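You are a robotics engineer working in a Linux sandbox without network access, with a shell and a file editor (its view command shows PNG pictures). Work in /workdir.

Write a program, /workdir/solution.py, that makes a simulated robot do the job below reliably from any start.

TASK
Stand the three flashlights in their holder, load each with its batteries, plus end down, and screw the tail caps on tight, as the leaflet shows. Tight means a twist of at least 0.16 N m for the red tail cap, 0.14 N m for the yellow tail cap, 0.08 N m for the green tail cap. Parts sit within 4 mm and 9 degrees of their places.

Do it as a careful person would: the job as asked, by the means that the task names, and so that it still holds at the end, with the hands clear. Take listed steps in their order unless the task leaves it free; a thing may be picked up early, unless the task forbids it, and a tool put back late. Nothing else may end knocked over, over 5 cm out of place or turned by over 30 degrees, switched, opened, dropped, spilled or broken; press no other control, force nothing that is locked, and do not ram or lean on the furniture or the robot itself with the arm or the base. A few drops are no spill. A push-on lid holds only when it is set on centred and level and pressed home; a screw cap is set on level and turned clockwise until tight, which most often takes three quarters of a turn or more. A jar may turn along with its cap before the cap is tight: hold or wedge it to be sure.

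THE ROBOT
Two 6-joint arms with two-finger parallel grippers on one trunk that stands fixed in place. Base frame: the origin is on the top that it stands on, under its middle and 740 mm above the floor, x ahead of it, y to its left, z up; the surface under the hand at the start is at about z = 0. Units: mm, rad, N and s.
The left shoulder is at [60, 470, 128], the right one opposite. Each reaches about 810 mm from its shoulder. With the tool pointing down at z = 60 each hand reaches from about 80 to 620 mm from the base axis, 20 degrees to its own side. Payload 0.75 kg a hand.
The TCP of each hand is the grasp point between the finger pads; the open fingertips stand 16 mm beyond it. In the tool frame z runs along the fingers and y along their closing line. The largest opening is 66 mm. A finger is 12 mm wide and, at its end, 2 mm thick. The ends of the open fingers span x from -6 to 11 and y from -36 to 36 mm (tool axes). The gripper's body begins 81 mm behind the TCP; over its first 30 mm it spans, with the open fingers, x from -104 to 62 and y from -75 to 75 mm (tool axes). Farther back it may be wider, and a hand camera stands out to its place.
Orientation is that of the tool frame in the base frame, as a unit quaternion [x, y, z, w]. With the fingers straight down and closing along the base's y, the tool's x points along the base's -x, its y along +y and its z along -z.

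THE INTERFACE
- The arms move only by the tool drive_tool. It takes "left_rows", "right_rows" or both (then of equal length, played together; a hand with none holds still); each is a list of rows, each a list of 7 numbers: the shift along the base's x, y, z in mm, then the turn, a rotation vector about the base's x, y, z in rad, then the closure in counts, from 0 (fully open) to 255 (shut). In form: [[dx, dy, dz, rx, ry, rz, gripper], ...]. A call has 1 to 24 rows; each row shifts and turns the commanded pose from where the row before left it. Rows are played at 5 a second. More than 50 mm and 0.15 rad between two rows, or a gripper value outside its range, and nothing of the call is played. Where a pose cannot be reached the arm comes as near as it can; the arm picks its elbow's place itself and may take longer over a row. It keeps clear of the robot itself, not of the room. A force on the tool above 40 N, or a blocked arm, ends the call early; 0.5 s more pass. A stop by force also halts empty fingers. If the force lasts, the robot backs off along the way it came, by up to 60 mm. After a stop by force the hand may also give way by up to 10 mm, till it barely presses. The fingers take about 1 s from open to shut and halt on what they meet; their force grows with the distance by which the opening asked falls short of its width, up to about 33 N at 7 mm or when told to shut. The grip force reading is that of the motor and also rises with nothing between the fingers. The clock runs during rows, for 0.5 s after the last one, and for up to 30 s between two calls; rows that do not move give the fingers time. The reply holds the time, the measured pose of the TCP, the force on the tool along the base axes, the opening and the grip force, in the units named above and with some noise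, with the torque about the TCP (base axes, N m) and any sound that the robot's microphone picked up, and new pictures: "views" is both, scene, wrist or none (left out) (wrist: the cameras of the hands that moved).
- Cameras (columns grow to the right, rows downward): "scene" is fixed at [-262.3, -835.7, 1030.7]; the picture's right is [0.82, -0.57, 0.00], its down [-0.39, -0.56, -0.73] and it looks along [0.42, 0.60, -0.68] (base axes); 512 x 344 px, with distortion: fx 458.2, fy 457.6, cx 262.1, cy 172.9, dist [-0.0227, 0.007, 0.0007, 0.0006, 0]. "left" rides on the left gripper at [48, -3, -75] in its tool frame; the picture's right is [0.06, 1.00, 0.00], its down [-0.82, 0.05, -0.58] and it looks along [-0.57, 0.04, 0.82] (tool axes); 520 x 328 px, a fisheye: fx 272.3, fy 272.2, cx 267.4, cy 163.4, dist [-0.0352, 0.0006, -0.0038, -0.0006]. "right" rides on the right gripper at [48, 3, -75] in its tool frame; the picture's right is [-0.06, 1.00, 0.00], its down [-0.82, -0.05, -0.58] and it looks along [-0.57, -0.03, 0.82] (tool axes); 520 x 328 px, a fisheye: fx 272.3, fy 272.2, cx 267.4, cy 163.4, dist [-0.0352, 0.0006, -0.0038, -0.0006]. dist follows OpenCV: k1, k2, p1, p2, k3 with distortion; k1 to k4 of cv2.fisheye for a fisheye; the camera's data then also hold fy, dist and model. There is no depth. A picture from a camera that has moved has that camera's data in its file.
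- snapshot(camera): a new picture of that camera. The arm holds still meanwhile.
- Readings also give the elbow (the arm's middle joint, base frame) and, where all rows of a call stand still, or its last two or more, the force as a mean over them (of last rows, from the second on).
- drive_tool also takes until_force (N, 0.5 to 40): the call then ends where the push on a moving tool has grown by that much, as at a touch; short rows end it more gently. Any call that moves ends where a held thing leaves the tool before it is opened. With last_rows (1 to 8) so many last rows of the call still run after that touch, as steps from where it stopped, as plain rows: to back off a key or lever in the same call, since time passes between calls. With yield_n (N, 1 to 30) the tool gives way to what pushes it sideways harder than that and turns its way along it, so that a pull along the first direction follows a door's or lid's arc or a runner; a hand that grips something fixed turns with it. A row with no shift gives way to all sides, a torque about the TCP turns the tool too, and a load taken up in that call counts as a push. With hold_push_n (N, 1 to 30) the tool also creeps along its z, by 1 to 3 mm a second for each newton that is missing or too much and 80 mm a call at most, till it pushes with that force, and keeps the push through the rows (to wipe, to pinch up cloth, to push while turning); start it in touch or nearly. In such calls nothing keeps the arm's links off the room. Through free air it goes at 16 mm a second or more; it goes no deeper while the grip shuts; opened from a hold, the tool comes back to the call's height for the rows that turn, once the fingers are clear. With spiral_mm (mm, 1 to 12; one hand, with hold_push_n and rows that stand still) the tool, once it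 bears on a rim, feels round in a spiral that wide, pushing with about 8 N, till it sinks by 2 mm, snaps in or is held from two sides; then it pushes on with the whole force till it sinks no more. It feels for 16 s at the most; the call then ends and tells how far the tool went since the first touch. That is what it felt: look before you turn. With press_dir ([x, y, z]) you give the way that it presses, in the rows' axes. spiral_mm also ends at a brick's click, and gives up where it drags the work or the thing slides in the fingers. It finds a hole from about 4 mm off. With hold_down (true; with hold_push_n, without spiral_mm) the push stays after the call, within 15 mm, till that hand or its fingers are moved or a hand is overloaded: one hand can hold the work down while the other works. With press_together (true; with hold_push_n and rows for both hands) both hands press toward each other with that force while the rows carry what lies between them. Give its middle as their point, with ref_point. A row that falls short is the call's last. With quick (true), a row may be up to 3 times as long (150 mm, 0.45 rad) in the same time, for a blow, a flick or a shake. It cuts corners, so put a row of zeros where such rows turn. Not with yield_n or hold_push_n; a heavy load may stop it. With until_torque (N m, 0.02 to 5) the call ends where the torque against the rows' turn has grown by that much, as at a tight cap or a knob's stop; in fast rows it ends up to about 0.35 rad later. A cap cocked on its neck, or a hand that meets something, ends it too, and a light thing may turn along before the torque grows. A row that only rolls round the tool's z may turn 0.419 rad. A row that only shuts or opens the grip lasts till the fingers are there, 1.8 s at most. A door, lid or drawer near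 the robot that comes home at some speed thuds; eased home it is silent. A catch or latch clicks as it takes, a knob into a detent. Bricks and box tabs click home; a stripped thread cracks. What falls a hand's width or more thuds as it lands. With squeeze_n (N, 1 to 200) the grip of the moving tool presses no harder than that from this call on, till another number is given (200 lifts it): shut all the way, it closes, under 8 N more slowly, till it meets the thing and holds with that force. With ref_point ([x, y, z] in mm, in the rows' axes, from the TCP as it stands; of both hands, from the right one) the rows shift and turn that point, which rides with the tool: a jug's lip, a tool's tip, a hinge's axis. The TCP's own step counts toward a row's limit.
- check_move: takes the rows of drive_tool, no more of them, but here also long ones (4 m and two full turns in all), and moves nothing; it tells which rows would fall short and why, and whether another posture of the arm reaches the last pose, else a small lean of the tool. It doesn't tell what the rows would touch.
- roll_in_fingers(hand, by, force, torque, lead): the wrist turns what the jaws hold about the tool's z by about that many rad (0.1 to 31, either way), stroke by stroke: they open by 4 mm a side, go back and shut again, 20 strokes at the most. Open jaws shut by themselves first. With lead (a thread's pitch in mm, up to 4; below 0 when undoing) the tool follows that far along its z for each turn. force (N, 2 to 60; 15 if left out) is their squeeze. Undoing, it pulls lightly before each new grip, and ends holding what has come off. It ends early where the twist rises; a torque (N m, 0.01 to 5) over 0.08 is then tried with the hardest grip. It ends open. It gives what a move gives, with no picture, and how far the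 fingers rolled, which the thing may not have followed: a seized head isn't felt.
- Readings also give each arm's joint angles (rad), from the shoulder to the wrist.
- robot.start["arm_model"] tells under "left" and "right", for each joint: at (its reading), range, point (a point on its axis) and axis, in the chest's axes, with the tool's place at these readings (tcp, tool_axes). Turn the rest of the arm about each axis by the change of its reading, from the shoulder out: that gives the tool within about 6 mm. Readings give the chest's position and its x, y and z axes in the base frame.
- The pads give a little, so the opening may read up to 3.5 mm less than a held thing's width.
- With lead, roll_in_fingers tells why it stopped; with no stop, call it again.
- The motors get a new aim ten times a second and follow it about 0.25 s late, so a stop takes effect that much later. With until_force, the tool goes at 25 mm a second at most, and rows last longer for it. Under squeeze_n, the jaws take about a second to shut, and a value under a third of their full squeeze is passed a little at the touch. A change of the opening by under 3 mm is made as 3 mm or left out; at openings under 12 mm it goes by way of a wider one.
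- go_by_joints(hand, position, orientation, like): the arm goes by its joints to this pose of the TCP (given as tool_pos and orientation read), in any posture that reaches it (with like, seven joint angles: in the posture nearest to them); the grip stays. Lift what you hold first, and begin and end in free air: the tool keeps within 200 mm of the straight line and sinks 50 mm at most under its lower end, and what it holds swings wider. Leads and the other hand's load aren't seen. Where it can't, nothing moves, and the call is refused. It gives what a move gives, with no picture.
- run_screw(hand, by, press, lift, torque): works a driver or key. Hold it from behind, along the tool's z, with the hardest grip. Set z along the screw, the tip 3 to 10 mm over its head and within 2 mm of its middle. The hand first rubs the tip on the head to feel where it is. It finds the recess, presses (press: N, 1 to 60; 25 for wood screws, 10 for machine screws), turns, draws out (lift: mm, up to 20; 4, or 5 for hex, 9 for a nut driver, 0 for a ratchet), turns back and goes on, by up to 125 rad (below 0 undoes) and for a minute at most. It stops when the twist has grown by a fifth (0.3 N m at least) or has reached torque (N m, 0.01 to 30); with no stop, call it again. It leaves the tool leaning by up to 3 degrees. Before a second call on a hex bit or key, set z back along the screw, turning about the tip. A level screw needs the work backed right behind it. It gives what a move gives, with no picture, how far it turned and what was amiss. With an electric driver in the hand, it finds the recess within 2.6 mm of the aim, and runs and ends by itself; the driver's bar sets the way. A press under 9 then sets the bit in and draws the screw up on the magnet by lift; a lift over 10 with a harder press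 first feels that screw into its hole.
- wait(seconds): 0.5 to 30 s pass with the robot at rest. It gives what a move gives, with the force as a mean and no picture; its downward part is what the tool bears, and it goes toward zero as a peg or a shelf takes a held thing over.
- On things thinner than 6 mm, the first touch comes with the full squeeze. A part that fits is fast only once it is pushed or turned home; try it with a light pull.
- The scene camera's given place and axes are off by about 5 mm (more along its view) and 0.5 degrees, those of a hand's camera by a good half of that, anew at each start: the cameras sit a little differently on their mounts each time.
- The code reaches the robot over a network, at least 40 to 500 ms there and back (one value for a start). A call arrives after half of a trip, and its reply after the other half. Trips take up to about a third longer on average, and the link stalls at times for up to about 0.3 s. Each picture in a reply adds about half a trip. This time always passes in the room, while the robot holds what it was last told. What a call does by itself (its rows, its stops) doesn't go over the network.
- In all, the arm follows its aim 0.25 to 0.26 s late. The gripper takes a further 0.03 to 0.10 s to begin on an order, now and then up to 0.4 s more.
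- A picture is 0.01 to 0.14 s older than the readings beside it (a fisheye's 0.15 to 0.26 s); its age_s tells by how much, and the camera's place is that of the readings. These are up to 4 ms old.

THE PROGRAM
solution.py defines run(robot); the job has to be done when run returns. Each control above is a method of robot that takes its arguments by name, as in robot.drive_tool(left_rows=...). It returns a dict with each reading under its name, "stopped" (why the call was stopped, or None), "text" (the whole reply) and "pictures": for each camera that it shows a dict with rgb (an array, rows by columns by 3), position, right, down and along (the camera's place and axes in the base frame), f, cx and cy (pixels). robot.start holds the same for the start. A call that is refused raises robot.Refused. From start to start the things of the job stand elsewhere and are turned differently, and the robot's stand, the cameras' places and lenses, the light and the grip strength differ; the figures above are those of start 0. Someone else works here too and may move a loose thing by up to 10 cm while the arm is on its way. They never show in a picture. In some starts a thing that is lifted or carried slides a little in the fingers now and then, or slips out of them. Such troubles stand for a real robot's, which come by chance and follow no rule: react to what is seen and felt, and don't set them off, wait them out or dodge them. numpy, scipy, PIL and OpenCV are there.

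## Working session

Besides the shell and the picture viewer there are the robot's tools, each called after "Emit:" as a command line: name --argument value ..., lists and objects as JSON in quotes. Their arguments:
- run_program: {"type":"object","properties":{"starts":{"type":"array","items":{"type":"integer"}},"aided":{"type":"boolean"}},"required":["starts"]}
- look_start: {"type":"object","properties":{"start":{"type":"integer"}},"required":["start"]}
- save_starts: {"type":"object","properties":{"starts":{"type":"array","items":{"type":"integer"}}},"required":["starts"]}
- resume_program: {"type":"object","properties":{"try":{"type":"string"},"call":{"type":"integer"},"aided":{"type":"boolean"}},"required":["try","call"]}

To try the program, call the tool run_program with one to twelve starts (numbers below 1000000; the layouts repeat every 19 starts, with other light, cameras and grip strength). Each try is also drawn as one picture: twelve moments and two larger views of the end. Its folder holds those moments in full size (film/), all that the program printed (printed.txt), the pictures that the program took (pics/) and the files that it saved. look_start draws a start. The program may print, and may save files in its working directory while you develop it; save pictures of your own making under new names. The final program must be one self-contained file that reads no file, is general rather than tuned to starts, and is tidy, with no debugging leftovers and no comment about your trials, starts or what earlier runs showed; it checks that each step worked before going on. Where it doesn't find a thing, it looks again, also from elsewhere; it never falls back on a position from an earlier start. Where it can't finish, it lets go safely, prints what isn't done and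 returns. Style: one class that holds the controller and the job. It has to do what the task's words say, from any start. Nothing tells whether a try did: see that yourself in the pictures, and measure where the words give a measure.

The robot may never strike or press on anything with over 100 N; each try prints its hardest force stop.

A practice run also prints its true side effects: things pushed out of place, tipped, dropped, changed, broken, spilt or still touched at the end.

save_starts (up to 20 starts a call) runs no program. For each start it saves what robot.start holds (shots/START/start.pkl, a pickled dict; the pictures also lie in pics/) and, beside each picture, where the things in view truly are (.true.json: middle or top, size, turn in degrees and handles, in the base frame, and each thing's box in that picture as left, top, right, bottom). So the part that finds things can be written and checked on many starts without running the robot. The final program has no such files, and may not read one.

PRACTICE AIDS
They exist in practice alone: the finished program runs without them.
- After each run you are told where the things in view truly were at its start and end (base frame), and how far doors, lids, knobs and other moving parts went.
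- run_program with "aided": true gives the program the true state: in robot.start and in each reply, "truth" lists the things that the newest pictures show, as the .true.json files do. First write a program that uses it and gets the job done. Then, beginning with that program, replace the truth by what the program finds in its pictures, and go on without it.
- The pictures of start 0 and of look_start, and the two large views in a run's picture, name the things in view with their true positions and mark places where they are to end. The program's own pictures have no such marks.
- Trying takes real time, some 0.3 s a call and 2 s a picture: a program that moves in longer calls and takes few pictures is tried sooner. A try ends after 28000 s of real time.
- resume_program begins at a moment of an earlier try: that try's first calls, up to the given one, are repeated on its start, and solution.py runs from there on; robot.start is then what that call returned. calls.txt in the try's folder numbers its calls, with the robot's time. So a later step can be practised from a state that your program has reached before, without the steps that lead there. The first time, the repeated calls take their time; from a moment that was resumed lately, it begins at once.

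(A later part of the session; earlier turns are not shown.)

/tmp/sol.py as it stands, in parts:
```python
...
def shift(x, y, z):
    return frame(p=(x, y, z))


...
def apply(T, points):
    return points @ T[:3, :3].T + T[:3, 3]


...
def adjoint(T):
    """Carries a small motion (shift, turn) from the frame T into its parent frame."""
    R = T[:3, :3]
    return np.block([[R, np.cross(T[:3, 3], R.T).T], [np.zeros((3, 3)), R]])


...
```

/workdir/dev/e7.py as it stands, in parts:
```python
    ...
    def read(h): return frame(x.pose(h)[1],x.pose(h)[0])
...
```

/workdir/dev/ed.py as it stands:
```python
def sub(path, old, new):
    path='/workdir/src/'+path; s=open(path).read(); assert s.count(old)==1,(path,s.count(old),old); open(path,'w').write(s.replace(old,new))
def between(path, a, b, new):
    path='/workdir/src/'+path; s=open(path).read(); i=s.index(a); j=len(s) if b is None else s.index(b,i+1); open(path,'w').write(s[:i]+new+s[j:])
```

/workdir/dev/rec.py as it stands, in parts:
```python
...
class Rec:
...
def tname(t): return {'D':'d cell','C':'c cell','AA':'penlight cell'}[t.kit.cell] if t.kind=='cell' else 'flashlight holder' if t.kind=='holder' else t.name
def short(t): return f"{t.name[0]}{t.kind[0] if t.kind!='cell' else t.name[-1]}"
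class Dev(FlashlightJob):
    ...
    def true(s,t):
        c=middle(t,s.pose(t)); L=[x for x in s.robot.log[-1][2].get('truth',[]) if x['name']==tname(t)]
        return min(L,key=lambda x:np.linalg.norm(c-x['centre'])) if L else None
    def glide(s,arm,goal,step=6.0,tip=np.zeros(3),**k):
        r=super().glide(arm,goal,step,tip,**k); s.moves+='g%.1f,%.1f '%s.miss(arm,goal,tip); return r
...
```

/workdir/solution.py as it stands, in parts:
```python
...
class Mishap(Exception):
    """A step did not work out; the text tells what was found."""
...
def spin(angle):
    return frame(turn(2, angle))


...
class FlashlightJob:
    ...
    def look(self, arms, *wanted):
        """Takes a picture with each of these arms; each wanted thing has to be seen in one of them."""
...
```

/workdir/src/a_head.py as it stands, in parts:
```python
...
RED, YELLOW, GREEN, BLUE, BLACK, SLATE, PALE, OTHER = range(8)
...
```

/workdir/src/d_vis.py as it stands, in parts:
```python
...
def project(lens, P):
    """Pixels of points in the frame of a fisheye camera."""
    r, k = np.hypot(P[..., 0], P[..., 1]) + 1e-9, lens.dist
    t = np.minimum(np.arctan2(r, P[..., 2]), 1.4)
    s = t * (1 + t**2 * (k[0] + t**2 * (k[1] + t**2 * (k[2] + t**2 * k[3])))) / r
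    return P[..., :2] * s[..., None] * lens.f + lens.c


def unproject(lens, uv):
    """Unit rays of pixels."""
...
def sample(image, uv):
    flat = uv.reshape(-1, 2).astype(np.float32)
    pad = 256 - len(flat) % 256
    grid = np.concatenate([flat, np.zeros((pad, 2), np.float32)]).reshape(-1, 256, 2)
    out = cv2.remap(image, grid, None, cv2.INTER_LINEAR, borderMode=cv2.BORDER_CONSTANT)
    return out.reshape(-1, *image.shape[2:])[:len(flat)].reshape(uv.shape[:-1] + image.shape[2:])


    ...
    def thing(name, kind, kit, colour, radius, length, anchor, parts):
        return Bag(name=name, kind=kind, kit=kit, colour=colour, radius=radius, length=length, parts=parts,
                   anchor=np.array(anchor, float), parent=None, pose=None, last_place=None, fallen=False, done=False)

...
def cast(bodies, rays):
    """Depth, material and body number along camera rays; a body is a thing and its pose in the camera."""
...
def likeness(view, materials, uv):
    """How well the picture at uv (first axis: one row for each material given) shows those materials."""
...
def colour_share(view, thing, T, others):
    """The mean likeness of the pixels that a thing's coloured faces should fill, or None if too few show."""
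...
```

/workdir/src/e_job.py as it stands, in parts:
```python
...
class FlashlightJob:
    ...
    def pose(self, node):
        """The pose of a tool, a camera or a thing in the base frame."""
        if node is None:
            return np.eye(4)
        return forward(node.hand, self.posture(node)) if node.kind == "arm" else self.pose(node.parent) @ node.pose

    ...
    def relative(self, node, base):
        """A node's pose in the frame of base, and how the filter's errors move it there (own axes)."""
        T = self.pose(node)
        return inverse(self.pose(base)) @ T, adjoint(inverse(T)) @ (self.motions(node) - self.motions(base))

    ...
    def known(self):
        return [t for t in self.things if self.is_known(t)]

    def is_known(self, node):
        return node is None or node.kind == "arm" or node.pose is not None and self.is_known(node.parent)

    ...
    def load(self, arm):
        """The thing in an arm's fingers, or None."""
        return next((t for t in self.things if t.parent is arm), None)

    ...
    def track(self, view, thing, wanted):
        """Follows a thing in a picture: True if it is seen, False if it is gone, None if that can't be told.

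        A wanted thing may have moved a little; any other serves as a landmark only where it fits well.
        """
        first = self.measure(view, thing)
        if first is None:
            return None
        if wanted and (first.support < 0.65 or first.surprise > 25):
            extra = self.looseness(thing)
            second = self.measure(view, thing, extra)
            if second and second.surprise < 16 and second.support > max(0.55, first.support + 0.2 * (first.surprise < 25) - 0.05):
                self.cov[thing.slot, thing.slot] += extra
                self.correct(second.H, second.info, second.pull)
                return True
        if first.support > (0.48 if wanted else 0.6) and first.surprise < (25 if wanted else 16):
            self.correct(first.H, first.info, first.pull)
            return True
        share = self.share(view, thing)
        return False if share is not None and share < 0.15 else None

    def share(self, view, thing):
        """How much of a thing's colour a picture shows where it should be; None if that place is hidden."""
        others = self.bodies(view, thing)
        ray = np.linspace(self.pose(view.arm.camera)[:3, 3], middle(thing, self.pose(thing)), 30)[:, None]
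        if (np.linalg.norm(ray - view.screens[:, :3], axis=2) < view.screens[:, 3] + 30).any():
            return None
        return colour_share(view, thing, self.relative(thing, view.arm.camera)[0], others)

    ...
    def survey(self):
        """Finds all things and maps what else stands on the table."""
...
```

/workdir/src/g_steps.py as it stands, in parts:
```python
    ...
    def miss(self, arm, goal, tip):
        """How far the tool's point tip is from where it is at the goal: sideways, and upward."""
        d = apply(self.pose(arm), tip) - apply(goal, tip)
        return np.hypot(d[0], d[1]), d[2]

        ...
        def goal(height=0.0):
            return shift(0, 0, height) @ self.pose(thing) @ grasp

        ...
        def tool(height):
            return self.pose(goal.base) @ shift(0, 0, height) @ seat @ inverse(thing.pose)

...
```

```bash
cd /workdir && cat dev/ov.py && python dev/ov.py 018_start7 1 3 15 16 && cat src/d_vis.py
```

```text
import sys,cv2,numpy as np
run=sys.argv[1]; ims=[cv2.imread(f'/workdir/runs/{run}/o{int(n):03d}.jpg') for n in sys.argv[2:]]
cols=1 if len(ims)==1 else 2 if len(ims)<=6 else 3; f=1 if len(ims)<=2 else 0.8 if len(ims)<=4 else 0.62
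ims=[cv2.resize(i,None,fx=f,fy=f,interpolation=cv2.INTER_AREA) for i in ims]
while len(ims)%cols: ims.append(ims[0]*0)
cv2.imwrite('/workdir/v/a.png',np.vstack([np.hstack(ims[i:i+cols]) for i in range(0,len(ims),cols)]))


# ---------------------------------------------------------------- pictures

def project(lens, P):
    """Pixels of points in the frame of a fisheye camera."""
    r, k = np.hypot(P[..., 0], P[..., 1]) + 1e-9, lens.dist
    t = np.minimum(np.arctan2(r, P[..., 2]), 1.4)
    s = t * (1 + t**2 * (k[0] + t**2 * (k[1] + t**2 * (k[2] + t**2 * k[3])))) / r
    return P[..., :2] * s[..., None] * lens.f + lens.c


def unproject(lens, uv):
    """Unit rays of pixels."""
    xy, k = (uv - lens.c) / lens.f, lens.dist
    t = d = np.linalg.norm(xy, axis=-1) + 1e-9
    for _ in range(6):
        t = np.minimum(d / (1 + t**2 * (k[0] + t**2 * (k[1] + t**2 * (k[2] + t**2 * k[3])))), 1.5)
    return np.concatenate([xy * (np.sin(t) / d)[..., None], np.cos(t)[..., None]], -1)


def read_picture(picture):
    """A picture with its lens, its given pose and a likeness map for each material and for the table."""
    rgb = cv2.GaussianBlur(picture["rgb"].astype(np.float32), (0, 0), 0.6)
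    r, g, b = np.moveaxis((rgb + 5) / (rgb + 5).sum(2, keepdims=True), 2, 0)
    value, tint = rgb.max(2), np.hypot(r - 0.34, b - 0.325)
    like = np.stack([
        ramp(g, 0.305, 0.265) * ramp(r, 0.39, 0.46),
        ramp(b, 0.185, 0.135) * ramp(g, 0.27, 0.31) * ramp(r - g, -0.03, 0.02),
        ramp(g - r, 0.0, 0.06) * ramp(g - b, 0.03, 0.08),
        ramp(b - r, 0.06, 0.15) * ramp(b - g, 0.03, 0.08),
        np.maximum(ramp(value, 85, 50) * ramp(tint, 0.16, 0.09), ramp(value, 50, 30)),
        ramp(value, 170, 130) * ramp(tint, 0.085, 0.05),
        ramp(value, 60, 110) * ramp(tint, 0.10, 0.06)], 0).astype(np.float32)
    wood = ramp(r - b, 0.09, 0.13) * ramp(r - g, 0.03, 0.06) * ramp(g, 0.28, 0.30) * ramp(b, 0.13, 0.16)
    lens = Bag(f=np.array([picture["f"], picture["fy"]]), c=np.array([picture["cx"], picture["cy"]]),
               dist=np.array(picture["dist"], float))
    axes = np.column_stack([picture["right"], picture["down"], picture["along"]])
    pose = frame(Rotation.from_matrix(axes).as_matrix(), picture["position"])
    return Bag(picture=picture, rgb=rgb, like=like, wood=wood.astype(np.float32), lens=lens, pose=pose)


def clear_of_fingers(view, mount, opening):
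    """The pixels that show the room: 1 there, 0 on the fingers and outside the lens's circle."""
    rows, columns = view.wood.shape
    hidden = np.ones((rows, columns), np.uint8)
    cv2.circle(hidden, tuple(int(c) for c in view.lens.c), int(0.96 * view.lens.f[0]), 0, -1)
    hidden[[0, -1]] = hidden[:, [0, -1]] = 1
    a, b, c, d = FINGER + [0, opening / 2, 0]
    corners = [a + [0, 90, -40], a + [0, 0, -40], a, b, c, c + 0.8 * (d - c), d + [4, 0, 0], d + [4, 90, 0]]
    line = np.vstack([np.linspace(p, q, 8) for p, q in zip(corners, corners[1:] + corners[:1])])
    for side in (-1, 1):
        cv2.fillPoly(hidden, [project(view.lens, apply(inverse(mount), line * [1, side, 1])).astype(np.int32)], 1)
    return 1 - cv2.dilate(hidden, np.ones((5, 5), np.uint8)).astype(np.float32)


def bare_table(view):
    """The pixels well inside a stretch of smooth wood."""
    grey = np.log(cv2.GaussianBlur(view.rgb.sum(2), (0, 0), 0.8) + 30)
    smooth = np.hypot(*np.gradient(grey)) < 0.06
    return cv2.erode(((view.wood > 0.4) * smooth * view.clear).astype(np.float32), np.ones((9, 9)))


def sample(image, uv):
    flat = uv.reshape(-1, 2).astype(np.float32)
    pad = 256 - len(flat) % 256
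    grid = np.concatenate([flat, np.zeros((pad, 2), np.float32)]).reshape(-1, 256, 2)
    out = cv2.remap(image, grid, None, cv2.INTER_LINEAR, borderMode=cv2.BORDER_CONSTANT)
    return out.reshape(-1, *image.shape[2:])[:len(flat)].reshape(uv.shape[:-1] + image.shape[2:])


# ---------------------------------------------------------------- models of the parts

def walls(low, high):
    """Outward planes (normal, offset) between two rings of corners."""
    n = unit(np.cross(np.roll(low, -1, 0) - low, high - low))
    return np.column_stack([n, (n * low).sum(1)])


def solid(material, sides, z0, z1, size0, size1=None, centre=(0, 0), bore=None, trust=1.0):
    """An upright prism or cone (sides 0: round); a size is the distance from its middle to a side."""
    centre, size1 = np.array(centre, float), size0 if size1 is None else size1

    def ring(size, z):
        count = sides or 40
        a = circle(count) + np.pi / count
        xy = centre + np.array(size) / np.cos(np.pi / count) * np.column_stack([np.cos(a), np.sin(a)])
        return np.column_stack([xy, np.full(count, z)])

    def lines(a, b, count):
        t = (np.arange(count)[:, None, None] + 0.5) / count
        return (a + t * (b - a)).reshape(-1, 3), np.tile(b - a, (count, 1))

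    rings = [ring(size0, z0), ring(size1, z1)] + ([ring(bore[0], z0), ring(bore[1], z1)] if bore else [])
    edges = [lines(r, np.roll(r, -1, 0), {0: 1, 4: 20, 6: 7}[sides]) for r in rings]
    if sides == 6:
        edges.append(lines(rings[0], rings[1], 4))
    return Bag(material=material, sides=sides, z=(z0, z1), size=(size0, size1), centre=centre, trust=trust,
               planes=np.vstack([walls(rings[0], rings[1]), [0, 0, -1, -z0], [0, 0, 1, z1]]),
               bore=walls(rings[2], rings[3]) if bore else None,
               points=np.vstack([e[0] for e in edges]), tangents=np.vstack([e[1] for e in edges]))


def make_things():
    """The holder, and for each kit its flashlight, cells and cap."""
    def thing(name, kind, kit, colour, radius, length, anchor, parts):
        return Bag(name=name, kind=kind, kit=kit, colour=colour, radius=radius, length=length, parts=parts,
                   anchor=np.array(anchor, float), parent=None, pose=None, last_place=None, fallen=False, done=False)

    parts = [solid(SLATE, 4, 2.3, PLATE_TOP, (130, 50))]
    for k in KITS:
        bore, at = k.flat + 0.85, (k.socket, SOCKET_Y)
        parts += [solid(k.colour, 6, PLATE_TOP, SOCKET_TOP - 1.7, bore + 4, centre=at, bore=(bore, bore)),
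                  solid(k.colour, 6, SOCKET_TOP - 1.7, SOCKET_TOP, bore + 4, centre=at, bore=(bore, bore + 1.5))]
    things = [thing("holder", "holder", None, YELLOW, 140, SOCKET_TOP, (KITS[1].socket, SOCKET_Y, 22), parts)]
    for k in KITS:
        neck, lip = k.height - THREAD_LENGTH, k.height - 1.4
        things.append(thing(f"{k.name} flashlight", "light", k, k.colour, k.flat * 1.1, k.height, (0, 0, k.height * 0.55), [
            solid(BLACK, 6, 0, 21.5, k.flat), solid(k.colour, 0, 21.5, 41, k.flat - 0.6, k.tube),
            solid(k.colour, 0, 41, neck, k.tube), solid(PALE, 0, neck, lip, k.thread),
            solid(PALE, 0, lip, k.height, k.thread, k.thread - 0.8, bore=(k.bore, k.bore + 1.3)),
            solid(BLACK, 0, lip - 1, lip + 0.02, k.bore)]))
        things.append(thing(f"{k.name} tail cap", "cap", k, k.colour, k.cap, CAP_HEIGHT, (0, 0, CAP_HEIGHT / 2), [
            solid(k.colour, 0, 0, CAP_HEIGHT - 2, k.cap), solid(k.colour, 0, CAP_HEIGHT - 2, CAP_HEIGHT, k.cap, k.cap - 1.4)]))
        r, end = k.cell_radius, k.cell_length
        for n in range(k.cells):
            things.append(thing(f"{k.cell} cell {n + 1}", "cell", k, BLUE, r, end, (0, 0, (k.band + end) / 2), [
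                solid(PALE, 0, 2.3, k.band, r), solid(BLUE, 0, k.band, k.band + 4, r),
                solid(BLUE, 0, k.band + 4, end - 5, r, trust=0.2), solid(BLUE, 0, end - 5, end - 0.1, r),
                solid(PALE, 0, end - 0.1, end, r - 0.8)]))
    for index, one in enumerate(things):
        one.slot = slice(36 + 6 * index, 42 + 6 * index)
    return things


def middle(thing, pose):
    return apply(pose, UP * thing.length / 2)


def stances(thing, fallen):
    """The poses in which a thing may rest on the table; after a fall there are more of them."""
    if thing.kind == "holder":
        return [spin(a) for a in circle(60)]
    standing = [spin(a) for a in circle(24)[:4 if thing.kind == "light" else 1]]
    height = thing.kit.flat if thing.kind == "light" else thing.radius
    slope = np.arctan((thing.kit.flat - thing.kit.tube) / thing.length) if thing.kind == "light" else 0
    lying = [spin(a) @ frame(turn(1, np.pi / 2 + slope), UP * (height + (0 if fallen else REST_LIFT))) for a in circle(48 if thing.kind == "light" else 24)]
    if not fallen:
        return lying if thing.kind == "cell" else standing
    return standing + lying + [frame(turn(0, np.pi), UP * thing.length)]


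# ---------------------------------------------------------------- fitting models to pictures

def span(planes, eye, rays):
    """Where rays from eye enter and leave a convex body."""
    slope = rays @ planes[:, :3].T
    t = (planes[:, 3] - planes[:, :3] @ eye) / np.where(np.abs(slope) < 1e-9, 1e-9, slope)
    return np.where(slope < 0, t, -1e9).max(1), np.where(slope >= 0, t, 1e9).min(1)


def cast(bodies, rays):
    """Depth, material and body number along camera rays; a body is a thing and its pose in the camera."""
    depth, material, owner = np.full(len(rays), 1e9), np.full(len(rays), OTHER), np.full(len(rays), -1)
    for number, (thing, T) in enumerate(bodies):
        centre = middle(thing, T)
        near = np.flatnonzero(centre @ centre - (rays @ centre)**2 < thing.radius**2 + thing.length**2 / 4 + 60)
        eye, local = inverse(T)[:3, 3], rays[near] @ T[:3, :3]
        for part in thing.parts if len(near) else []:
            enter, leave = span(part.planes, eye, local)
            if part.bore is not None:
                a, b = span(part.bore, eye, local)
                enter = np.where((a <= enter) & (enter < b), b, enter)
            hit = (enter < leave) & (enter > 0) & (enter < depth[near])
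            depth[near[hit]], material[near[hit]], owner[near[hit]] = enter[hit], part.material, number
    return depth, material, owner


def edge_points(parts, eye):
    """Points, tangents and trust of all edges of a body, and of its round parts' outlines seen from eye."""
    edges = [(p.points, p.tangents, np.ones(len(p.points))) for p in parts]
    for p in parts:
        length = p.z[1] - p.z[0]
        if p.sides == 0 and length > 3:
            d, slope = eye[:2] - p.centre, (p.size[1] - p.size[0]) / length
            half = np.arccos(np.clip((p.size[0] + slope * (eye[2] - p.z[0])) / np.hypot(*d), -1, 1))
            count = 4 if length < 9 else 10 if length < 32 else 26
            t = (np.arange(count)[:, None] + 0.5) / count
            for a in np.arctan2(d[1], d[0]) + np.array([half, -half]):
                low, high = (np.array([*(p.centre + s * np.array([np.cos(a), np.sin(a)])), z]) for s, z in zip(p.size, p.z))
                edges.append((low + t * (high - low), np.tile(high - low, (count, 1)), np.full(count, p.trust)))
    return [np.concatenate(column) for column in zip(*edges)]


def image_normals(lens, T, points, tangents):
    uv = project(lens, apply(T, points))
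    return uv, unit(project(lens, apply(T, points + 0.01 * tangents)) - uv)[:, ::-1] * [1, -1]


def contour(view, thing, T, others=()):
    """The visible edges of a thing that part two materials, with normals from the inner to the outer."""
    points, tangents, trust = edge_points(thing.parts, inverse(T)[:3, 3])
    uv, normal = image_normals(view.lens, T, points, tangents)
    inside = sample(view.clear, uv) > 0.99
    points, trust, uv, normal = points[inside], trust[inside], uv[inside], normal[inside]
    far = np.linalg.norm(apply(T, points), axis=1)
    rays = unproject(view.lens, uv + np.array([-2.0, -0.5, 0.5, 2.0])[:, None, None] * normal).reshape(-1, 3)
    depth, material, owner = (a.reshape(4, -1) for a in cast([(thing, T), *others], rays))
    swap = np.where((owner[1] == 0) & (owner[2] == 0), material[1] > material[2], owner[2] == 0)
    inner, outer = np.where(swap, material[2], material[1]), np.where(swap, material[1], material[2])
    good = ((inner != outer) & (material[0] == material[1]) & (material[2] == material[3])
            & (depth[1:3].min(0) > far - 4 - far / 25) & (owner[1:3] == 0).any(0)
            & ((owner[1:3] <= 0) | (depth[1:3] > far - 1)).all(0)
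            & ~((np.minimum(inner, outer) == BLACK) & (np.maximum(inner, outer) == SLATE)))
    return Bag(points=points[good], uv=uv[good], normal=np.where(swap[:, None], -normal, normal)[good],
               inner=inner[good], outer=outer[good], trust=trust[good], near=ramp(far[good], 260, 150), share=inside.mean())


def likeness(view, materials, uv):
    """How well the picture at uv (first axis: one row for each material given) shows those materials."""
    out = np.zeros(uv.shape[:-1], np.float32)
    for m in np.unique(materials):
        if m != OTHER:
            out[materials == m] = sample(view.like[m], uv[materials == m])
    return out


def match(view, edge, shifts):
    """How well a contour lies on the picture at each of these shifts, from 0 to 1."""
    some = slice(None, None, max(1, len(edge.uv) // 90))
    uv, n, inner = edge.uv[some, None] + shifts, edge.normal[some, None], edge.inner[some]
    weight = np.where(inner <= BLUE, 1.0, 0.4)
    return weight @ (likeness(view, inner, uv - 2 * n) - likeness(view, inner, uv + 2 * n)) / weight.sum()


def shift_grid(reach):
    axis = np.arange(-(reach // 2), reach // 2 + 1) * 2.0
    return np.stack(np.meshgrid(axis, axis), -1).reshape(-1, 2)


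def find_edges(view, edge, reach):
    """For each contour point, the offset along its normal to the edge in the picture, and its quality.

    From near by, shiny outlines mirror the room, so there an edge counts even without the right colours.
    """
    s = np.arange(-reach - 3, reach + 3.1, 0.5)
    uv = edge.uv[:, None] + s[:, None] * edge.normal[:, None]
    along = edge.normal[:, None, ::-1] * [1, -1]
    rgb = (sample(view.rgb, uv) + sample(view.rgb, uv + along) + sample(view.rgb, uv - along)) / 3
    inner, outer = likeness(view, edge.inner, uv), likeness(view, edge.outer, uv)
    mid, clear = np.arange(5, len(s) - 5), sample(view.clear, uv) > 0.99
    near, pale = edge.near[:, None], edge.inner[:, None] == PALE
    deep = likeness(view, edge.inner, uv[:, mid] - 5 * edge.normal[:, None])
    fits = np.maximum(inner[:, mid - 4], near * deep) * (1 - 0.85 * inner[:, mid + 4])
    fits *= np.where(edge.outer[:, None] == OTHER, 1, 0.4 + 0.6 * outer[:, mid + 4])
    fits = np.maximum(fits, near * np.where(pale, 0.5, 0.4 * (1 - inner[:, mid + 4]))) * clear[:, mid - 4] * clear[:, mid + 4]
    slope = np.zeros(uv.shape[:2])
    slope[:, 1:-1] = np.linalg.norm(rgb[:, 2:] - rgb[:, :-2], axis=2)
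    peak = (slope[:, mid] >= slope[:, mid - 1]) & (slope[:, mid] > slope[:, mid + 1])
    quality = peak * fits * ramp(slope[:, mid], 2, 14)
    best = np.argmax(quality * (slope[:, mid] + 1e-6)**0.3 * (1 - 0.4 * (s[mid] / (reach + 0.5))**2), 1)
    rows, k = np.arange(len(best)), mid[best]
    a, b, c = slope[rows, k - 1], slope[rows, k], slope[rows, k + 1]
    return s[k] + np.clip(0.25 * (a - c) / np.minimum(a - 2 * b + c, -1e-6), -0.5, 0.5), quality[rows, best]


def pixel_motions(lens, T, points):
    """How the pixels of a body's points move with a small motion of the body: (points, 2, 6)."""
    P = apply(T, points)
    by_shift = np.stack([(project(lens, P + 0.01 * axis) - project(lens, P)) / 0.01 for axis in T[:3, :3].T], -1)
    return np.concatenate([by_shift, np.cross(points[:, None], by_shift)], -1)


def fit(view, outline, T, spread):
    """Fits a body to a picture, from its expected pose T in the camera and that pose's covariance.

    outline gives the body's contour at a pose. The result holds the small motion to the pose found,
    what the picture alone tells of it (info, pull) and the share of the contour that it bears out.
    """
    edge, d = outline(T), np.zeros(6)
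    if len(edge.uv) < 20:
        return None
    J = pixel_motions(view.lens, T, edge.points)
    whole = J.mean(0)
    doubt = whole @ spread @ whole.T + np.eye(2)
    if np.trace(doubt) > 6:
        shifts = shift_grid(min(3.2 * np.sqrt(np.linalg.eigvalsh(doubt)[1]), 50))
        score = match(view, edge, shifts) - 0.015 * ((shifts @ np.linalg.inv(doubt)) * shifts).sum(1)
        d = spread @ whole.T @ np.linalg.solve(doubt, shifts[np.argmax(score)])
    warp = np.sqrt(np.einsum("nij,jk,nik->n", J - whole, spread, J - whole).max())
    prior = np.linalg.inv(spread)
    warp += 0.7 * np.sqrt(np.trace(doubt)) * edge.near.mean()
    for reach in (12, 9, 6, 4, 3, 2)[0 if warp > 5 else 1 if warp > 3 else 2 if warp > 1.5 else 3:]:
        now = T @ nudge(d)
        edge = outline(now)
        if len(edge.uv) < 20:
            return None
        offset, quality = find_edges(view, edge, reach)
        J = np.einsum("ni,nij->nj", edge.normal, pixel_motions(view.lens, now, edge.points))
        target, left = J @ d + offset, offset
        for scale in reach / np.array([1.5, 2.5, 3, 3, 3]):
            weight = edge.trust * quality * (quality > 0.1) / (1 + (left / scale)**2)**2 * min(1, 50 / len(offset)) / 0.4**2
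            info, pull = J.T @ (weight[:, None] * J), J.T @ (weight * target)
            d = np.linalg.solve(info + prior, pull)
            left = target - J @ d
    counts = edge.trust * np.where(edge.inner == PALE, 0.3, 1)
    borne = (quality > 0.15) & (np.abs(left) < 1.0)
    return Bag(motion=d, pose=T @ nudge(d), info=info, pull=pull, edge=edge, borne=borne,
               support=counts @ borne / counts.sum(), count=(borne & (edge.inner != PALE)).sum(), surprise=d @ prior @ d)


def finger_contour(view, T):
    """The edges of the fully open fingers, for the tool's pose T in the camera."""
    a, b, c, d = FINGER + [0, FULL_OPENING / 2, 0]
    points, tangents = [], []
    for p, q, t in ((a, b, np.linspace(0.1, 0.97, 24)), (b, c, np.linspace(0.2, 0.8, 8)), (c, d, np.linspace(0.04, 0.7, 16))):
        for side in (-1, 1):
            points.append((p + t[:, None] * (q - p)) * [1, side, 1])
            tangents.append(np.tile((q - p) * [side, 1, side], (len(t), 1)))
    points = np.vstack(points)
    uv, normal = image_normals(view.lens, T, points, np.vstack(tangents))
    return Bag(points=points, uv=uv, normal=normal, inner=np.full(len(uv), BLACK),
               outer=np.full(len(uv), OTHER), trust=np.ones(len(uv)), near=np.zeros(len(uv)))


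def spread_on_table(thing, pose, place, heading, height=0.4, lean=0.004):
    """The covariance, in its own frame, of the pose of a thing that rests on something level."""
    to_body = adjoint(inverse(pose) @ shift(*middle(thing, pose)[:2], pose[2, 3]))
    return to_body @ np.diag(np.array([place, place, height, lean, lean, heading])**2) @ to_body.T


def picture_doubt(thing, T, point):
    """The covariance of the errors that stay in a fit around this point of a thing, however sharp the picture."""
    ray = point - inverse(T)[:3, 3]
    far, doubt = np.linalg.norm(ray), np.eye(6) * 0.005**2
    doubt[:3, :3] = np.eye(3) * (0.1 + far / 1200)**2 + np.outer(ray, ray) * ((0.15 + far / 1100) / thing.radius)**2
    return adjoint(shift(*point)) @ doubt @ adjoint(shift(*point)).T


def colour_share(view, thing, T, others):
    """The mean likeness of the pixels that a thing's coloured faces should fill, or None if too few show."""
    uv = project(view.lens, apply(T, np.vstack([p.points for p in thing.parts])))
    low, high = uv.min(0), uv.max(0)
    uv = np.stack(np.meshgrid(*np.linspace(low, high, 26).T), -1).reshape(-1, 2)
    uv = uv[sample(view.clear, uv) > 0.99]
    _, material, owner = cast([(thing, T), *others], unproject(view.lens, uv))
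    mine = (owner == 0) & (material <= BLUE)
    return likeness(view, material[mine], uv[mine]).mean() if mine.sum() > 25 else None


def plus_sign(view, cell, T, up):
    """How much whiter a picture is on a cell's plus band than beyond its other end: a log of the ratio."""
    facing = unit((unit(inverse(T)[:3, 3]) + 0.6 * up) * [1, 1, 0]) * cell.radius
    z = np.linspace(2.5, 9, 6)
    uv = project(view.lens, apply(T, facing + UP * np.array([cell.kit.band - z, cell.length + z])[..., None]))
    if sample(view.clear, uv).min() < 0.99:
        return 0.0
    plus, minus = sample(view.rgb, uv).min(-1).mean(1) + 1
    return np.log(plus / minus)


def detect(view, camera, thing, others, fallen):
    """Poses (score, pose in the base frame) where a picture shows such a thing; others are known bodies."""
    mask = (view.like[thing.colour] > 0.5) & (view.clear > 0.99)
    pixels = np.argwhere(mask)[:, ::-1].astype(float)
    _, material, _ = cast(others, unproject(view.lens, pixels))
    mask[mask] = material != thing.colour
    mask = cv2.morphologyEx(mask.astype(np.uint8), cv2.MORPH_CLOSE, np.ones((3, 3), np.uint8))
    count, labels, stats, centres = cv2.connectedComponentsWithStats(mask)
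    found, poses, into = [], stances(thing, fallen), inverse(camera)

    def under(pixel, pose):
        """The pose moved over the table so that the thing's anchor is seen at that pixel."""
        ray, anchor = camera[:3, :3] @ unproject(view.lens, pixel), apply(pose, thing.anchor)
        return shift(*(camera[:3, 3] + ray * (anchor[2] - camera[2, 3]) / min(ray[2], -0.05) - anchor)) @ pose

    def polarity(stance, T):
        lying_cell = thing.kind == "cell" and abs(stance[2, 2]) < 0.5
        return ramp(plus_sign(view, thing, T, stance[2, :3]), -0.1, 0.2) if lying_cell else 1

    for blob in range(1, count):
        anchor = apply(under(centres[blob], poses[0]), thing.anchor)
        scale = view.lens.f[0] / np.linalg.norm(anchor - camera[:3, 3])
        area = 900 if thing.kind == "holder" else 2 * thing.radius * thing.length * (0.5 if thing.kind == "light" else 0.75)
        if not 0.25 < stats[blob, 4] / (area * scale**2) < 5 or stats[blob, 4] < 25 or scale < 0.38:
            continue
        shifts, tries = shift_grid(min(4 + 0.3 * stats[blob, 2:4].max(), 30)), []
        for pose in poses:
            edge = contour(view, thing, into @ under(centres[blob], pose))
            if len(edge.uv) >= 20:
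                score = match(view, edge, shifts)
                pose = under(centres[blob] + shifts[np.argmax(score)], pose)
                tries.append((score.max() * polarity(pose, into @ pose), pose))
        rays = unproject(view.lens, np.argwhere(labels == blob)[:, ::-1].astype(float))
        for score, pose in sorted(tries, key=lambda t: -t[0])[:3]:
            result = score > 0.2 and fit(view, lambda T: contour(view, thing, T, others), into @ pose,
                                         spread_on_table(thing, pose, 2 / scale, 0.15, 3, 0.02))
            if result and result.edge.share > 0.7:
                share = colour_share(view, thing, result.pose, others) or 0
                covered = (cast([(thing, result.pose)], rays)[1] == thing.colour).mean()
                score = result.support * ramp(share, 0.2, 0.7) * ramp(covered, 0.75, 0.96) * polarity(pose, result.pose)
                if score > 0.35:
                    found.append((score + 0.05 * min(scale, 1), camera @ result.pose))
    return found
```

View /workdir/v/a.png

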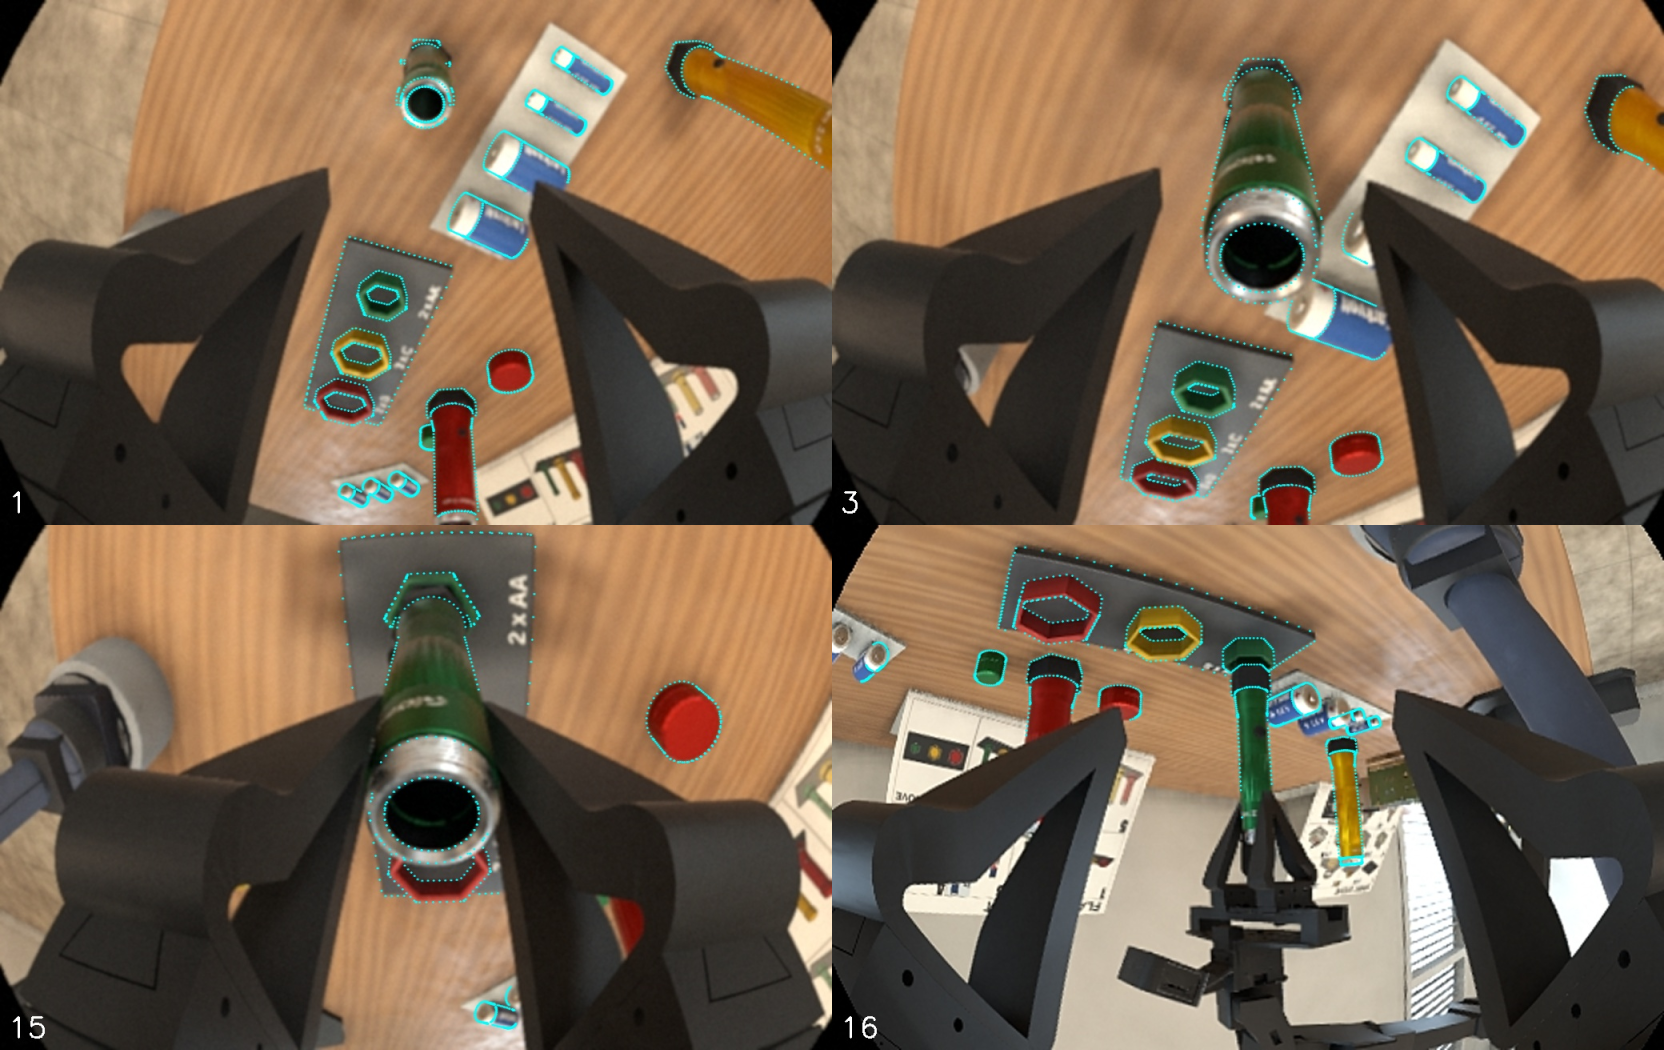

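```bash
cd /workdir && cat dev/rp.py dev/ed.py dev/build.py; ls dev runs
```

```text
"""replay a run's own solution.py against its log; hook file optional"""
import sys,pickle,os
run=sys.argv[1]
os.makedirs('/tmp/rp',exist_ok=True); os.chdir('/tmp/rp')
class End(Exception): pass
class Replay:
    class Refused(Exception): pass
    def __init__(s,run): s.L=pickle.load(open(f'/workdir/runs/{run}/log.pkl','rb')); s.start=s.L[0][2]; s.i=0
    def __getattr__(s,n):
        def f(**k):
            s.i+=1
            if s.i>=len(s.L) or s.L[s.i][0]!=n: raise End((s.i,n))
            return s.L[s.i][2]
        return f
exec(open(f'/workdir/runs/{run}/solution.py').read())
Rec.save=lambda s:None
if len(sys.argv)>2: exec(open(sys.argv[2] if sys.argv[2][0]=='/' else '/workdir/dev/'+sys.argv[2]).read())
try: run(Replay(sys.argv[1]))
except End as e: print('end',e)
def sub(path, old, new):
    path='/workdir/src/'+path; s=open(path).read(); assert s.count(old)==1,(path,s.count(old),old); open(path,'w').write(s.replace(old,new))
def between(path, a, b, new):
    path='/workdir/src/'+path; s=open(path).read(); i=s.index(a); j=len(s) if b is None else s.index(b,i+1); open(path,'w').write(s[:i]+new+s[j:])
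import sys,os
src=''.join(open('/workdir/src/'+f).read() for f in sorted(os.listdir('/workdir/src')) if f.endswith('.py'))
for f in sys.argv[1:]: src+='\n\n'+open('/workdir/dev/'+f).read()
open('/workdir/solution.py','w').write(src)
dev:
arm.py
base.py
bench.py
build.py
c1.py
c2.py
cal.pkl
cases_015_start2.pkl
cases_015_start7.pkl
cases_015_start9.pkl
cover.py
dv.py
e1.py
e2.py
e3.py
e4.py
e5.py
e6.py
e7.py
ed.py
f1.py
f2.py
f3.py
f4.py
fake.py
grab.py
head.py
j1.py
j2.py
lay.py
lib.py
ov.py
plot.py
rec.py
rp.py
sheet.py
sv.py
t1.py
t2.py
t3.py
t4.py
t5.py
t6.py
t7.py
t8.py
vis.py
x1.py
x2.py
x3.py

runs:
002_start1
003_start0
004_start0
005_start0
006_start0
007_start10
007_start5
007_start8
008_start5
009_start10
010_start12
010_start3
011_start12
011_start3
012_start1
012_start2
013_start19
013_start20
013_start21
013_start22
013_start25
013_start27
013_start29
013_start32
013_start34
013_start36
014_start7
014_start9
015_start2
015_start7
015_start9
016_start2
016_start7
017_start2
018_start2
018_start7
018_start9
tmp
```

```bash
cd /workdir && cat > dev/h1.py <<'E'
_f=Dev.follow
def follow(s,v,wanted=()):
    try: return _f(s,v,wanted)
    finally:
        out=[]
        for t in s.things:
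            if t.kind in('light','holder') and s.is_known(t):
                tr=s.true(t)
                if tr:
                    T=s.pose(t); yaw=np.degrees(np.arctan2(T[1,0],T[0,0])); H=s.relative(t,None)[1]
                    out.append(f"{short(t)} {((yaw-tr['yaw']+30)%60-30):.1f}±{np.degrees(np.sqrt((H@s.cov@H.T)[5,5])):.1f}")
        print(s.n,v.arm.hand[0],*out)
Dev.follow=follow
E
for r in 018_start7 018_start9 018_start2; do echo $r; python dev/rp.py $r h1.py 2>&1 | grep -v '^ ' | head -24; done
```

```text
018_start7
1 l hh 0.3±0.2 rl -0.7±0.9 yl -0.1±1.5 gl -14.7±2.0
2 l hh 0.3±0.1 rl -0.6±0.8 yl 0.4±1.1 gl -14.0±1.8
3 l hh 0.3±0.1 rl -0.6±0.8 yl 0.5±0.8 gl -13.4±1.6
4 l hh 0.3±0.1 rl -0.5±0.8 yl 0.5±0.7 gl -12.1±2.2
5 l hh 0.3±0.1 rl -0.5±0.8 yl 0.6±0.7 gl -11.9±2.2
6 r hh 0.4±0.1 rl -0.2±0.7 yl 0.7±0.7 gl -10.7±1.9
7 l hh 0.4±0.1 rl -0.2±0.7 yl 0.7±0.7 gl -11.2±1.9
8 r hh 0.4±0.1 rl -0.1±0.6 yl 0.7±0.7 gl -10.3±1.8
9 l hh 0.4±0.1 rl -0.1±0.6 yl 0.7±0.7 gl -9.7±1.6
10 r hh 0.4±0.1 rl -0.1±0.6 yl 0.7±0.7 gl -9.4±1.6
the green flashlight does not go in
11 l hh 0.4±0.1 rl -0.1±0.6 yl 0.7±0.7 gl -9.3±1.6
12 r hh 0.4±0.1 rl -0.0±0.6 yl 0.7±0.7 gl -9.2±1.5
13 l hh 0.4±0.1 rl -0.0±0.6 yl 0.7±0.7 gl -9.1±1.4
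14 r hh 0.4±0.1 rl 0.1±0.5 yl 0.7±0.7 gl -8.7±1.4
15 l hh 0.4±0.1 rl 0.1±0.5 yl 0.7±0.7 gl -8.3±1.3
16 r hh 0.4±0.1 rl 0.1±0.5 yl 0.7±0.7 gl -8.0±1.3
17 l hh 0.4±0.1 rl 0.1±0.5 yl 0.7±0.7 gl -6.4±2.5
Traceback (most recent call last):
AttributeError: 'NoneType' object has no attribute 'height'
018_start9
1 l hh 0.3±0.2 rl -0.1±0.9 yl 0.5±0.9 gl 0.2±1.5
2 l hh 0.3±0.2 rl -0.1±0.9 yl 0.5±0.7 gl 0.0±1.2
3 l hh 0.3±0.2 rl -0.0±0.9 yl 0.5±0.7 gl 0.3±0.9
4 l hh 0.3±0.2 rl -0.0±0.9 yl 0.7±0.5 gl 0.1±1.1
5 l hh 0.3±0.2 rl 0.2±0.7 yl 0.6±0.5 gl -0.3±1.0
6 r hh 0.2±0.2 rl 0.1±0.7 yl 0.5±0.5 gl -0.6±0.9
7 l hh 0.2±0.1 rl 0.1±0.6 yl 0.5±0.5 gl 0.0±0.9
8 r hh 0.2±0.1 rl 0.0±0.6 yl 0.4±0.5 gl -0.1±0.8
9 l hh 0.2±0.1 rl 0.2±0.6 yl 0.4±0.5 gl -0.9±0.8
10 r hh 0.2±0.1 rl 0.2±0.6 yl 0.4±0.5 gl -0.9±0.8
11 l hh 0.2±0.1 rl 0.1±0.5 yl 0.4±0.5 gl -0.8±0.8
12 r hh 0.2±0.1 rl 0.1±0.5 yl 0.4±0.5 gl -0.8±0.7
13 l hh 0.2±0.1 rl 0.2±0.5 yl 0.4±0.5 gl -0.7±0.7
14 r hh 0.2±0.1 rl 0.2±0.5 yl 0.4±0.5 gl -0.7±0.7
15 l hh 0.2±0.1 rl 0.2±0.5 yl 0.4±0.5 gl 0.3±0.7
Traceback (most recent call last):
AttributeError: 'NoneType' object has no attribute 'height'
018_start2
1 l hh -0.3±0.2 rl -0.4±0.7 yl 0.2±1.0 gl -5.3±1.8
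2 l hh -0.3±0.2 rl -0.1±0.6 yl 0.2±1.0 gl -5.2±1.8
3 l hh -0.3±0.1 rl -0.1±0.6 yl 0.1±1.0 gl -4.4±1.6
4 l hh -0.3±0.1 rl -0.0±0.5 yl 0.1±1.0 gl -3.1±1.9
5 l hh -0.3±0.1 rl -0.1±0.5 yl 0.1±1.0 gl -3.5±1.6
6 l hh -0.4±0.1 rl -0.1±0.5 yl 0.1±1.0 gl -2.4±1.4
7 l hh -0.4±0.1 rl -0.1±0.5 yl 0.1±1.0 gl -3.0±2.2
8 r hh -0.3±0.1 rl -0.1±0.5 yl 0.1±1.0 gl -2.4±2.0
9 r hh -0.4±0.1 rl -0.1±0.5 yl 0.1±1.0 gl -2.1±1.7
10 r hh -0.3±0.1 rl -0.1±0.5 yl 0.1±1.0 gl -1.5±1.5
11 r hh -0.4±0.1 rl -0.1±0.5 yl 0.1±1.0 gl -1.4±1.6
12 r hh -0.4±0.1 rl -0.1±0.4 yl 0.1±1.0 gl -0.9±1.6
13 l hh -0.4±0.1 rl -0.1±0.4 yl 0.1±1.0 gl -0.7±1.3
14 r hh -0.4±0.1 rl -0.1±0.4 yl 0.2±0.9 gl -0.6±1.2
15 l hh -0.4±0.1 rl -0.1±0.4 yl 0.2±0.9 gl -0.8±1.1
16 r hh -0.4±0.1 rl -0.1±0.4 yl 0.2±0.9 gl -0.6±1.1
17 l hh -0.4±0.1 rl -0.1±0.4 yl 0.2±0.9 gl -0.6±1.0
18 r hh -0.4±0.1 rl -0.1±0.4 yl 0.2±0.8 gl -1.2±1.0
19 l hh -0.4±0.1 rl -0.1±0.4 yl 0.2±0.8 gl -1.2±0.9
20 r hh -0.4±0.1 rl -0.1±0.4 yl 0.2±0.8 gl -1.3±0.9
Traceback (most recent call last):
AttributeError: 'NoneType' object has no attribute 'height'
```

```bash
cd /workdir && python - <<'E'
import cv2,numpy as np
a=cv2.imread('runs/018_start7/o004.jpg'); b=cv2.imread('runs/018_start9/o006.jpg')
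cv2.imwrite('v/a.png',cv2.resize(np.hstack([a,b]),None,fx=0.8,fy=0.8,interpolation=cv2.INTER_AREA))
E
```

```text
(no output)
```

View /workdir/v/a.png

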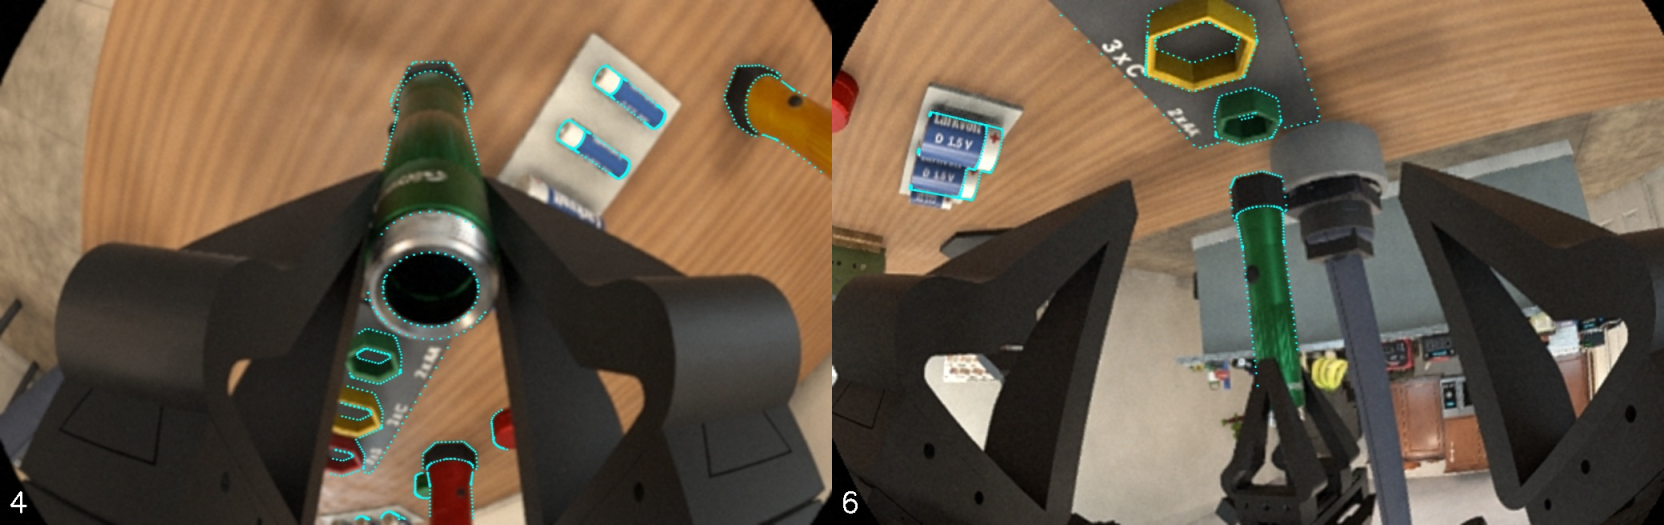

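```bash
cd /workdir/dev && python - <<'E'
from ed import *
sub('d_vis.py','''    doubt[:3, :3] = np.eye(3) * (0.1 + far / 1200)**2 + np.outer(ray, ray) * ((0.15 + far / 1100) / thing.radius)**2
    return adjoint(shift(*point)) @ doubt @ adjoint(shift(*point)).T
''','''    doubt[:3, :3] = np.eye(3) * (0.1 + far / 1200)**2 + np.outer(ray, ray) * ((0.15 + far / 1100) / thing.radius)**2
    doubt = adjoint(shift(*point)) @ doubt @ adjoint(shift(*point)).T
    doubt[5, 5] += (thing.kind == "light") * (far / 250 / thing.radius)**2
    return doubt
''')
between('d_vis.py','def colour_share','def plus_sign','''def colour_share(view, thing, T, others, least=0.0):
    """The mean likeness of the pixels that a thing's coloured faces should fill; None if too small a part shows."""
    uv = project(view.lens, apply(T, np.vstack([p.points for p in thing.parts])))
    uv = np.stack(np.meshgrid(*np.linspace(uv.min(0), uv.max(0), 26).T), -1).reshape(-1, 2)
    rays = unproject(view.lens, uv)
    material = cast([(thing, T)], rays)[1]
    mine = (material <= BLUE) & (cast([(thing, T), *others], rays)[2] == 0) & (sample(view.clear, uv) > 0.99)
    return likeness(view, material[mine], uv[mine]).mean() if mine.sum() > max(25, least * (material <= BLUE).sum()) else None


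''')
sub('e_job.py','share = self.share(view, thing)\n','share = self.share(view, thing, 0.6)\n')
sub('e_job.py','def share(self, view, thing):','def share(self, view, thing, least=0.0):')
sub('e_job.py','self.relative(thing, view.arm.camera)[0], others)','self.relative(thing, view.arm.camera)[0], others, least)')
E
cd /workdir && cat > dev/rq.py <<'E'
"""replay the CURRENT sources (with rec.py and an experiment) against a run's log, as far as the calls agree in kind"""
import sys,pickle,os
run=sys.argv[1]
os.makedirs('/tmp/rp',exist_ok=True); os.chdir('/tmp/rp')
src=''.join(open('/workdir/src/'+f).read() for f in sorted(os.listdir('/workdir/src')) if f.endswith('.py'))
exec(src+open('/workdir/dev/rec.py').read())
L=pickle.load(open(f'/workdir/runs/{run}/log.pkl','rb'))
class End(Exception): pass
class Replay:
    class Refused(Exception): pass
    def __init__(s): s.start=L[0][2]; s.i=0
    def __getattr__(s,n):
        def f(**k):
            s.i+=1
            while s.i<len(L) and L[s.i][0]!=n and n=='snapshot': s.i+=1
            if s.i>=len(L): raise End((s.i,n))
            if L[s.i][0]!=n: s.i-=1; k=max(i for i in range(s.i+1) if L[i][0]!='snapshot'); return L[k][2]
            return L[s.i][2]
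        return f
Rec.save=lambda s:None
exec(open('/workdir/dev/'+sys.argv[2]).read())
E
cat > dev/h2.py <<'E'
j=Dev(Rec(Replay())); j.survey()
truth={}
for n,k,r in L[:36]:
    for x in r.get('truth',[]): truth.setdefault(x['name'],x)
out=[]
for t in j.things:
    if t.kind in('light','holder') and j.is_known(t):
        tr=truth[tname(t)]; T=j.pose(t); yaw=np.degrees(np.arctan2(T[1,0],T[0,0])); H=j.relative(t,None)[1]
        out.append(f"{short(t)} {((yaw-tr['yaw']+30)%60-30):.1f}±{np.degrees(np.sqrt((H@j.cov@H.T)[5,5])):.1f}")
print(run,*out,len(j.known()))
E
for r in 018_start7 018_start9 018_start2 015_start7 015_start9 015_start2; do python dev/rq.py $r h2.py 2>&1 | tail -1; done
```

```text
018_start7 hh 0.3±0.2 rl -0.6±1.6 yl 1.5±2.7 gl 0.2±3.4 14
018_start9 hh 0.3±0.2 rl -0.0±1.8 yl 0.2±2.0 gl 0.1±2.8 14
018_start2 hh -0.3±0.2 rl -0.8±1.8 yl 1.7±1.9 gl -3.9±3.7 14
015_start7 hh 0.3±0.2 rl -0.3±1.6 yl 1.8±2.4 gl -0.3±3.4 14
015_start9 hh 0.3±0.2 rl 0.6±1.8 yl 1.1±1.8 gl -1.7±2.8 14
015_start2 hh -0.3±0.2 rl -0.1±1.8 yl 1.5±1.9 gl -4.5±3.7 14
```

```bash
cd /workdir/dev && python - <<'E'
from ed import *
between('g_steps.py','        seated, tip = tool(0), thing.pose[:3, 3]\n','        self.look(eyes, goal.base, thing)','''        tip = thing.pose[:3, 3]
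        for twist in (0, 0.15, -0.3, 0.45, -0.6) if thing.kind == "light" else (0, 0):
            thing.pose = thing.pose @ spin(twist)
            self.glide(arm, tool(goal.entry - 9), 3.0, tip, free=False)
            if self.miss(arm, tool(0), tip)[1] < goal.entry - 5.5:
                break
        else:
            raise Mishap(f"the {thing.name} does not go in")
        self.glide(arm, tool(-press), 4.0, tip, free=False)
''')
E
cd /workdir && python dev/build.py rec.py x2.py && python -c "import ast;ast.parse(open('solution.py').read())"
```

```text
(no output)
```

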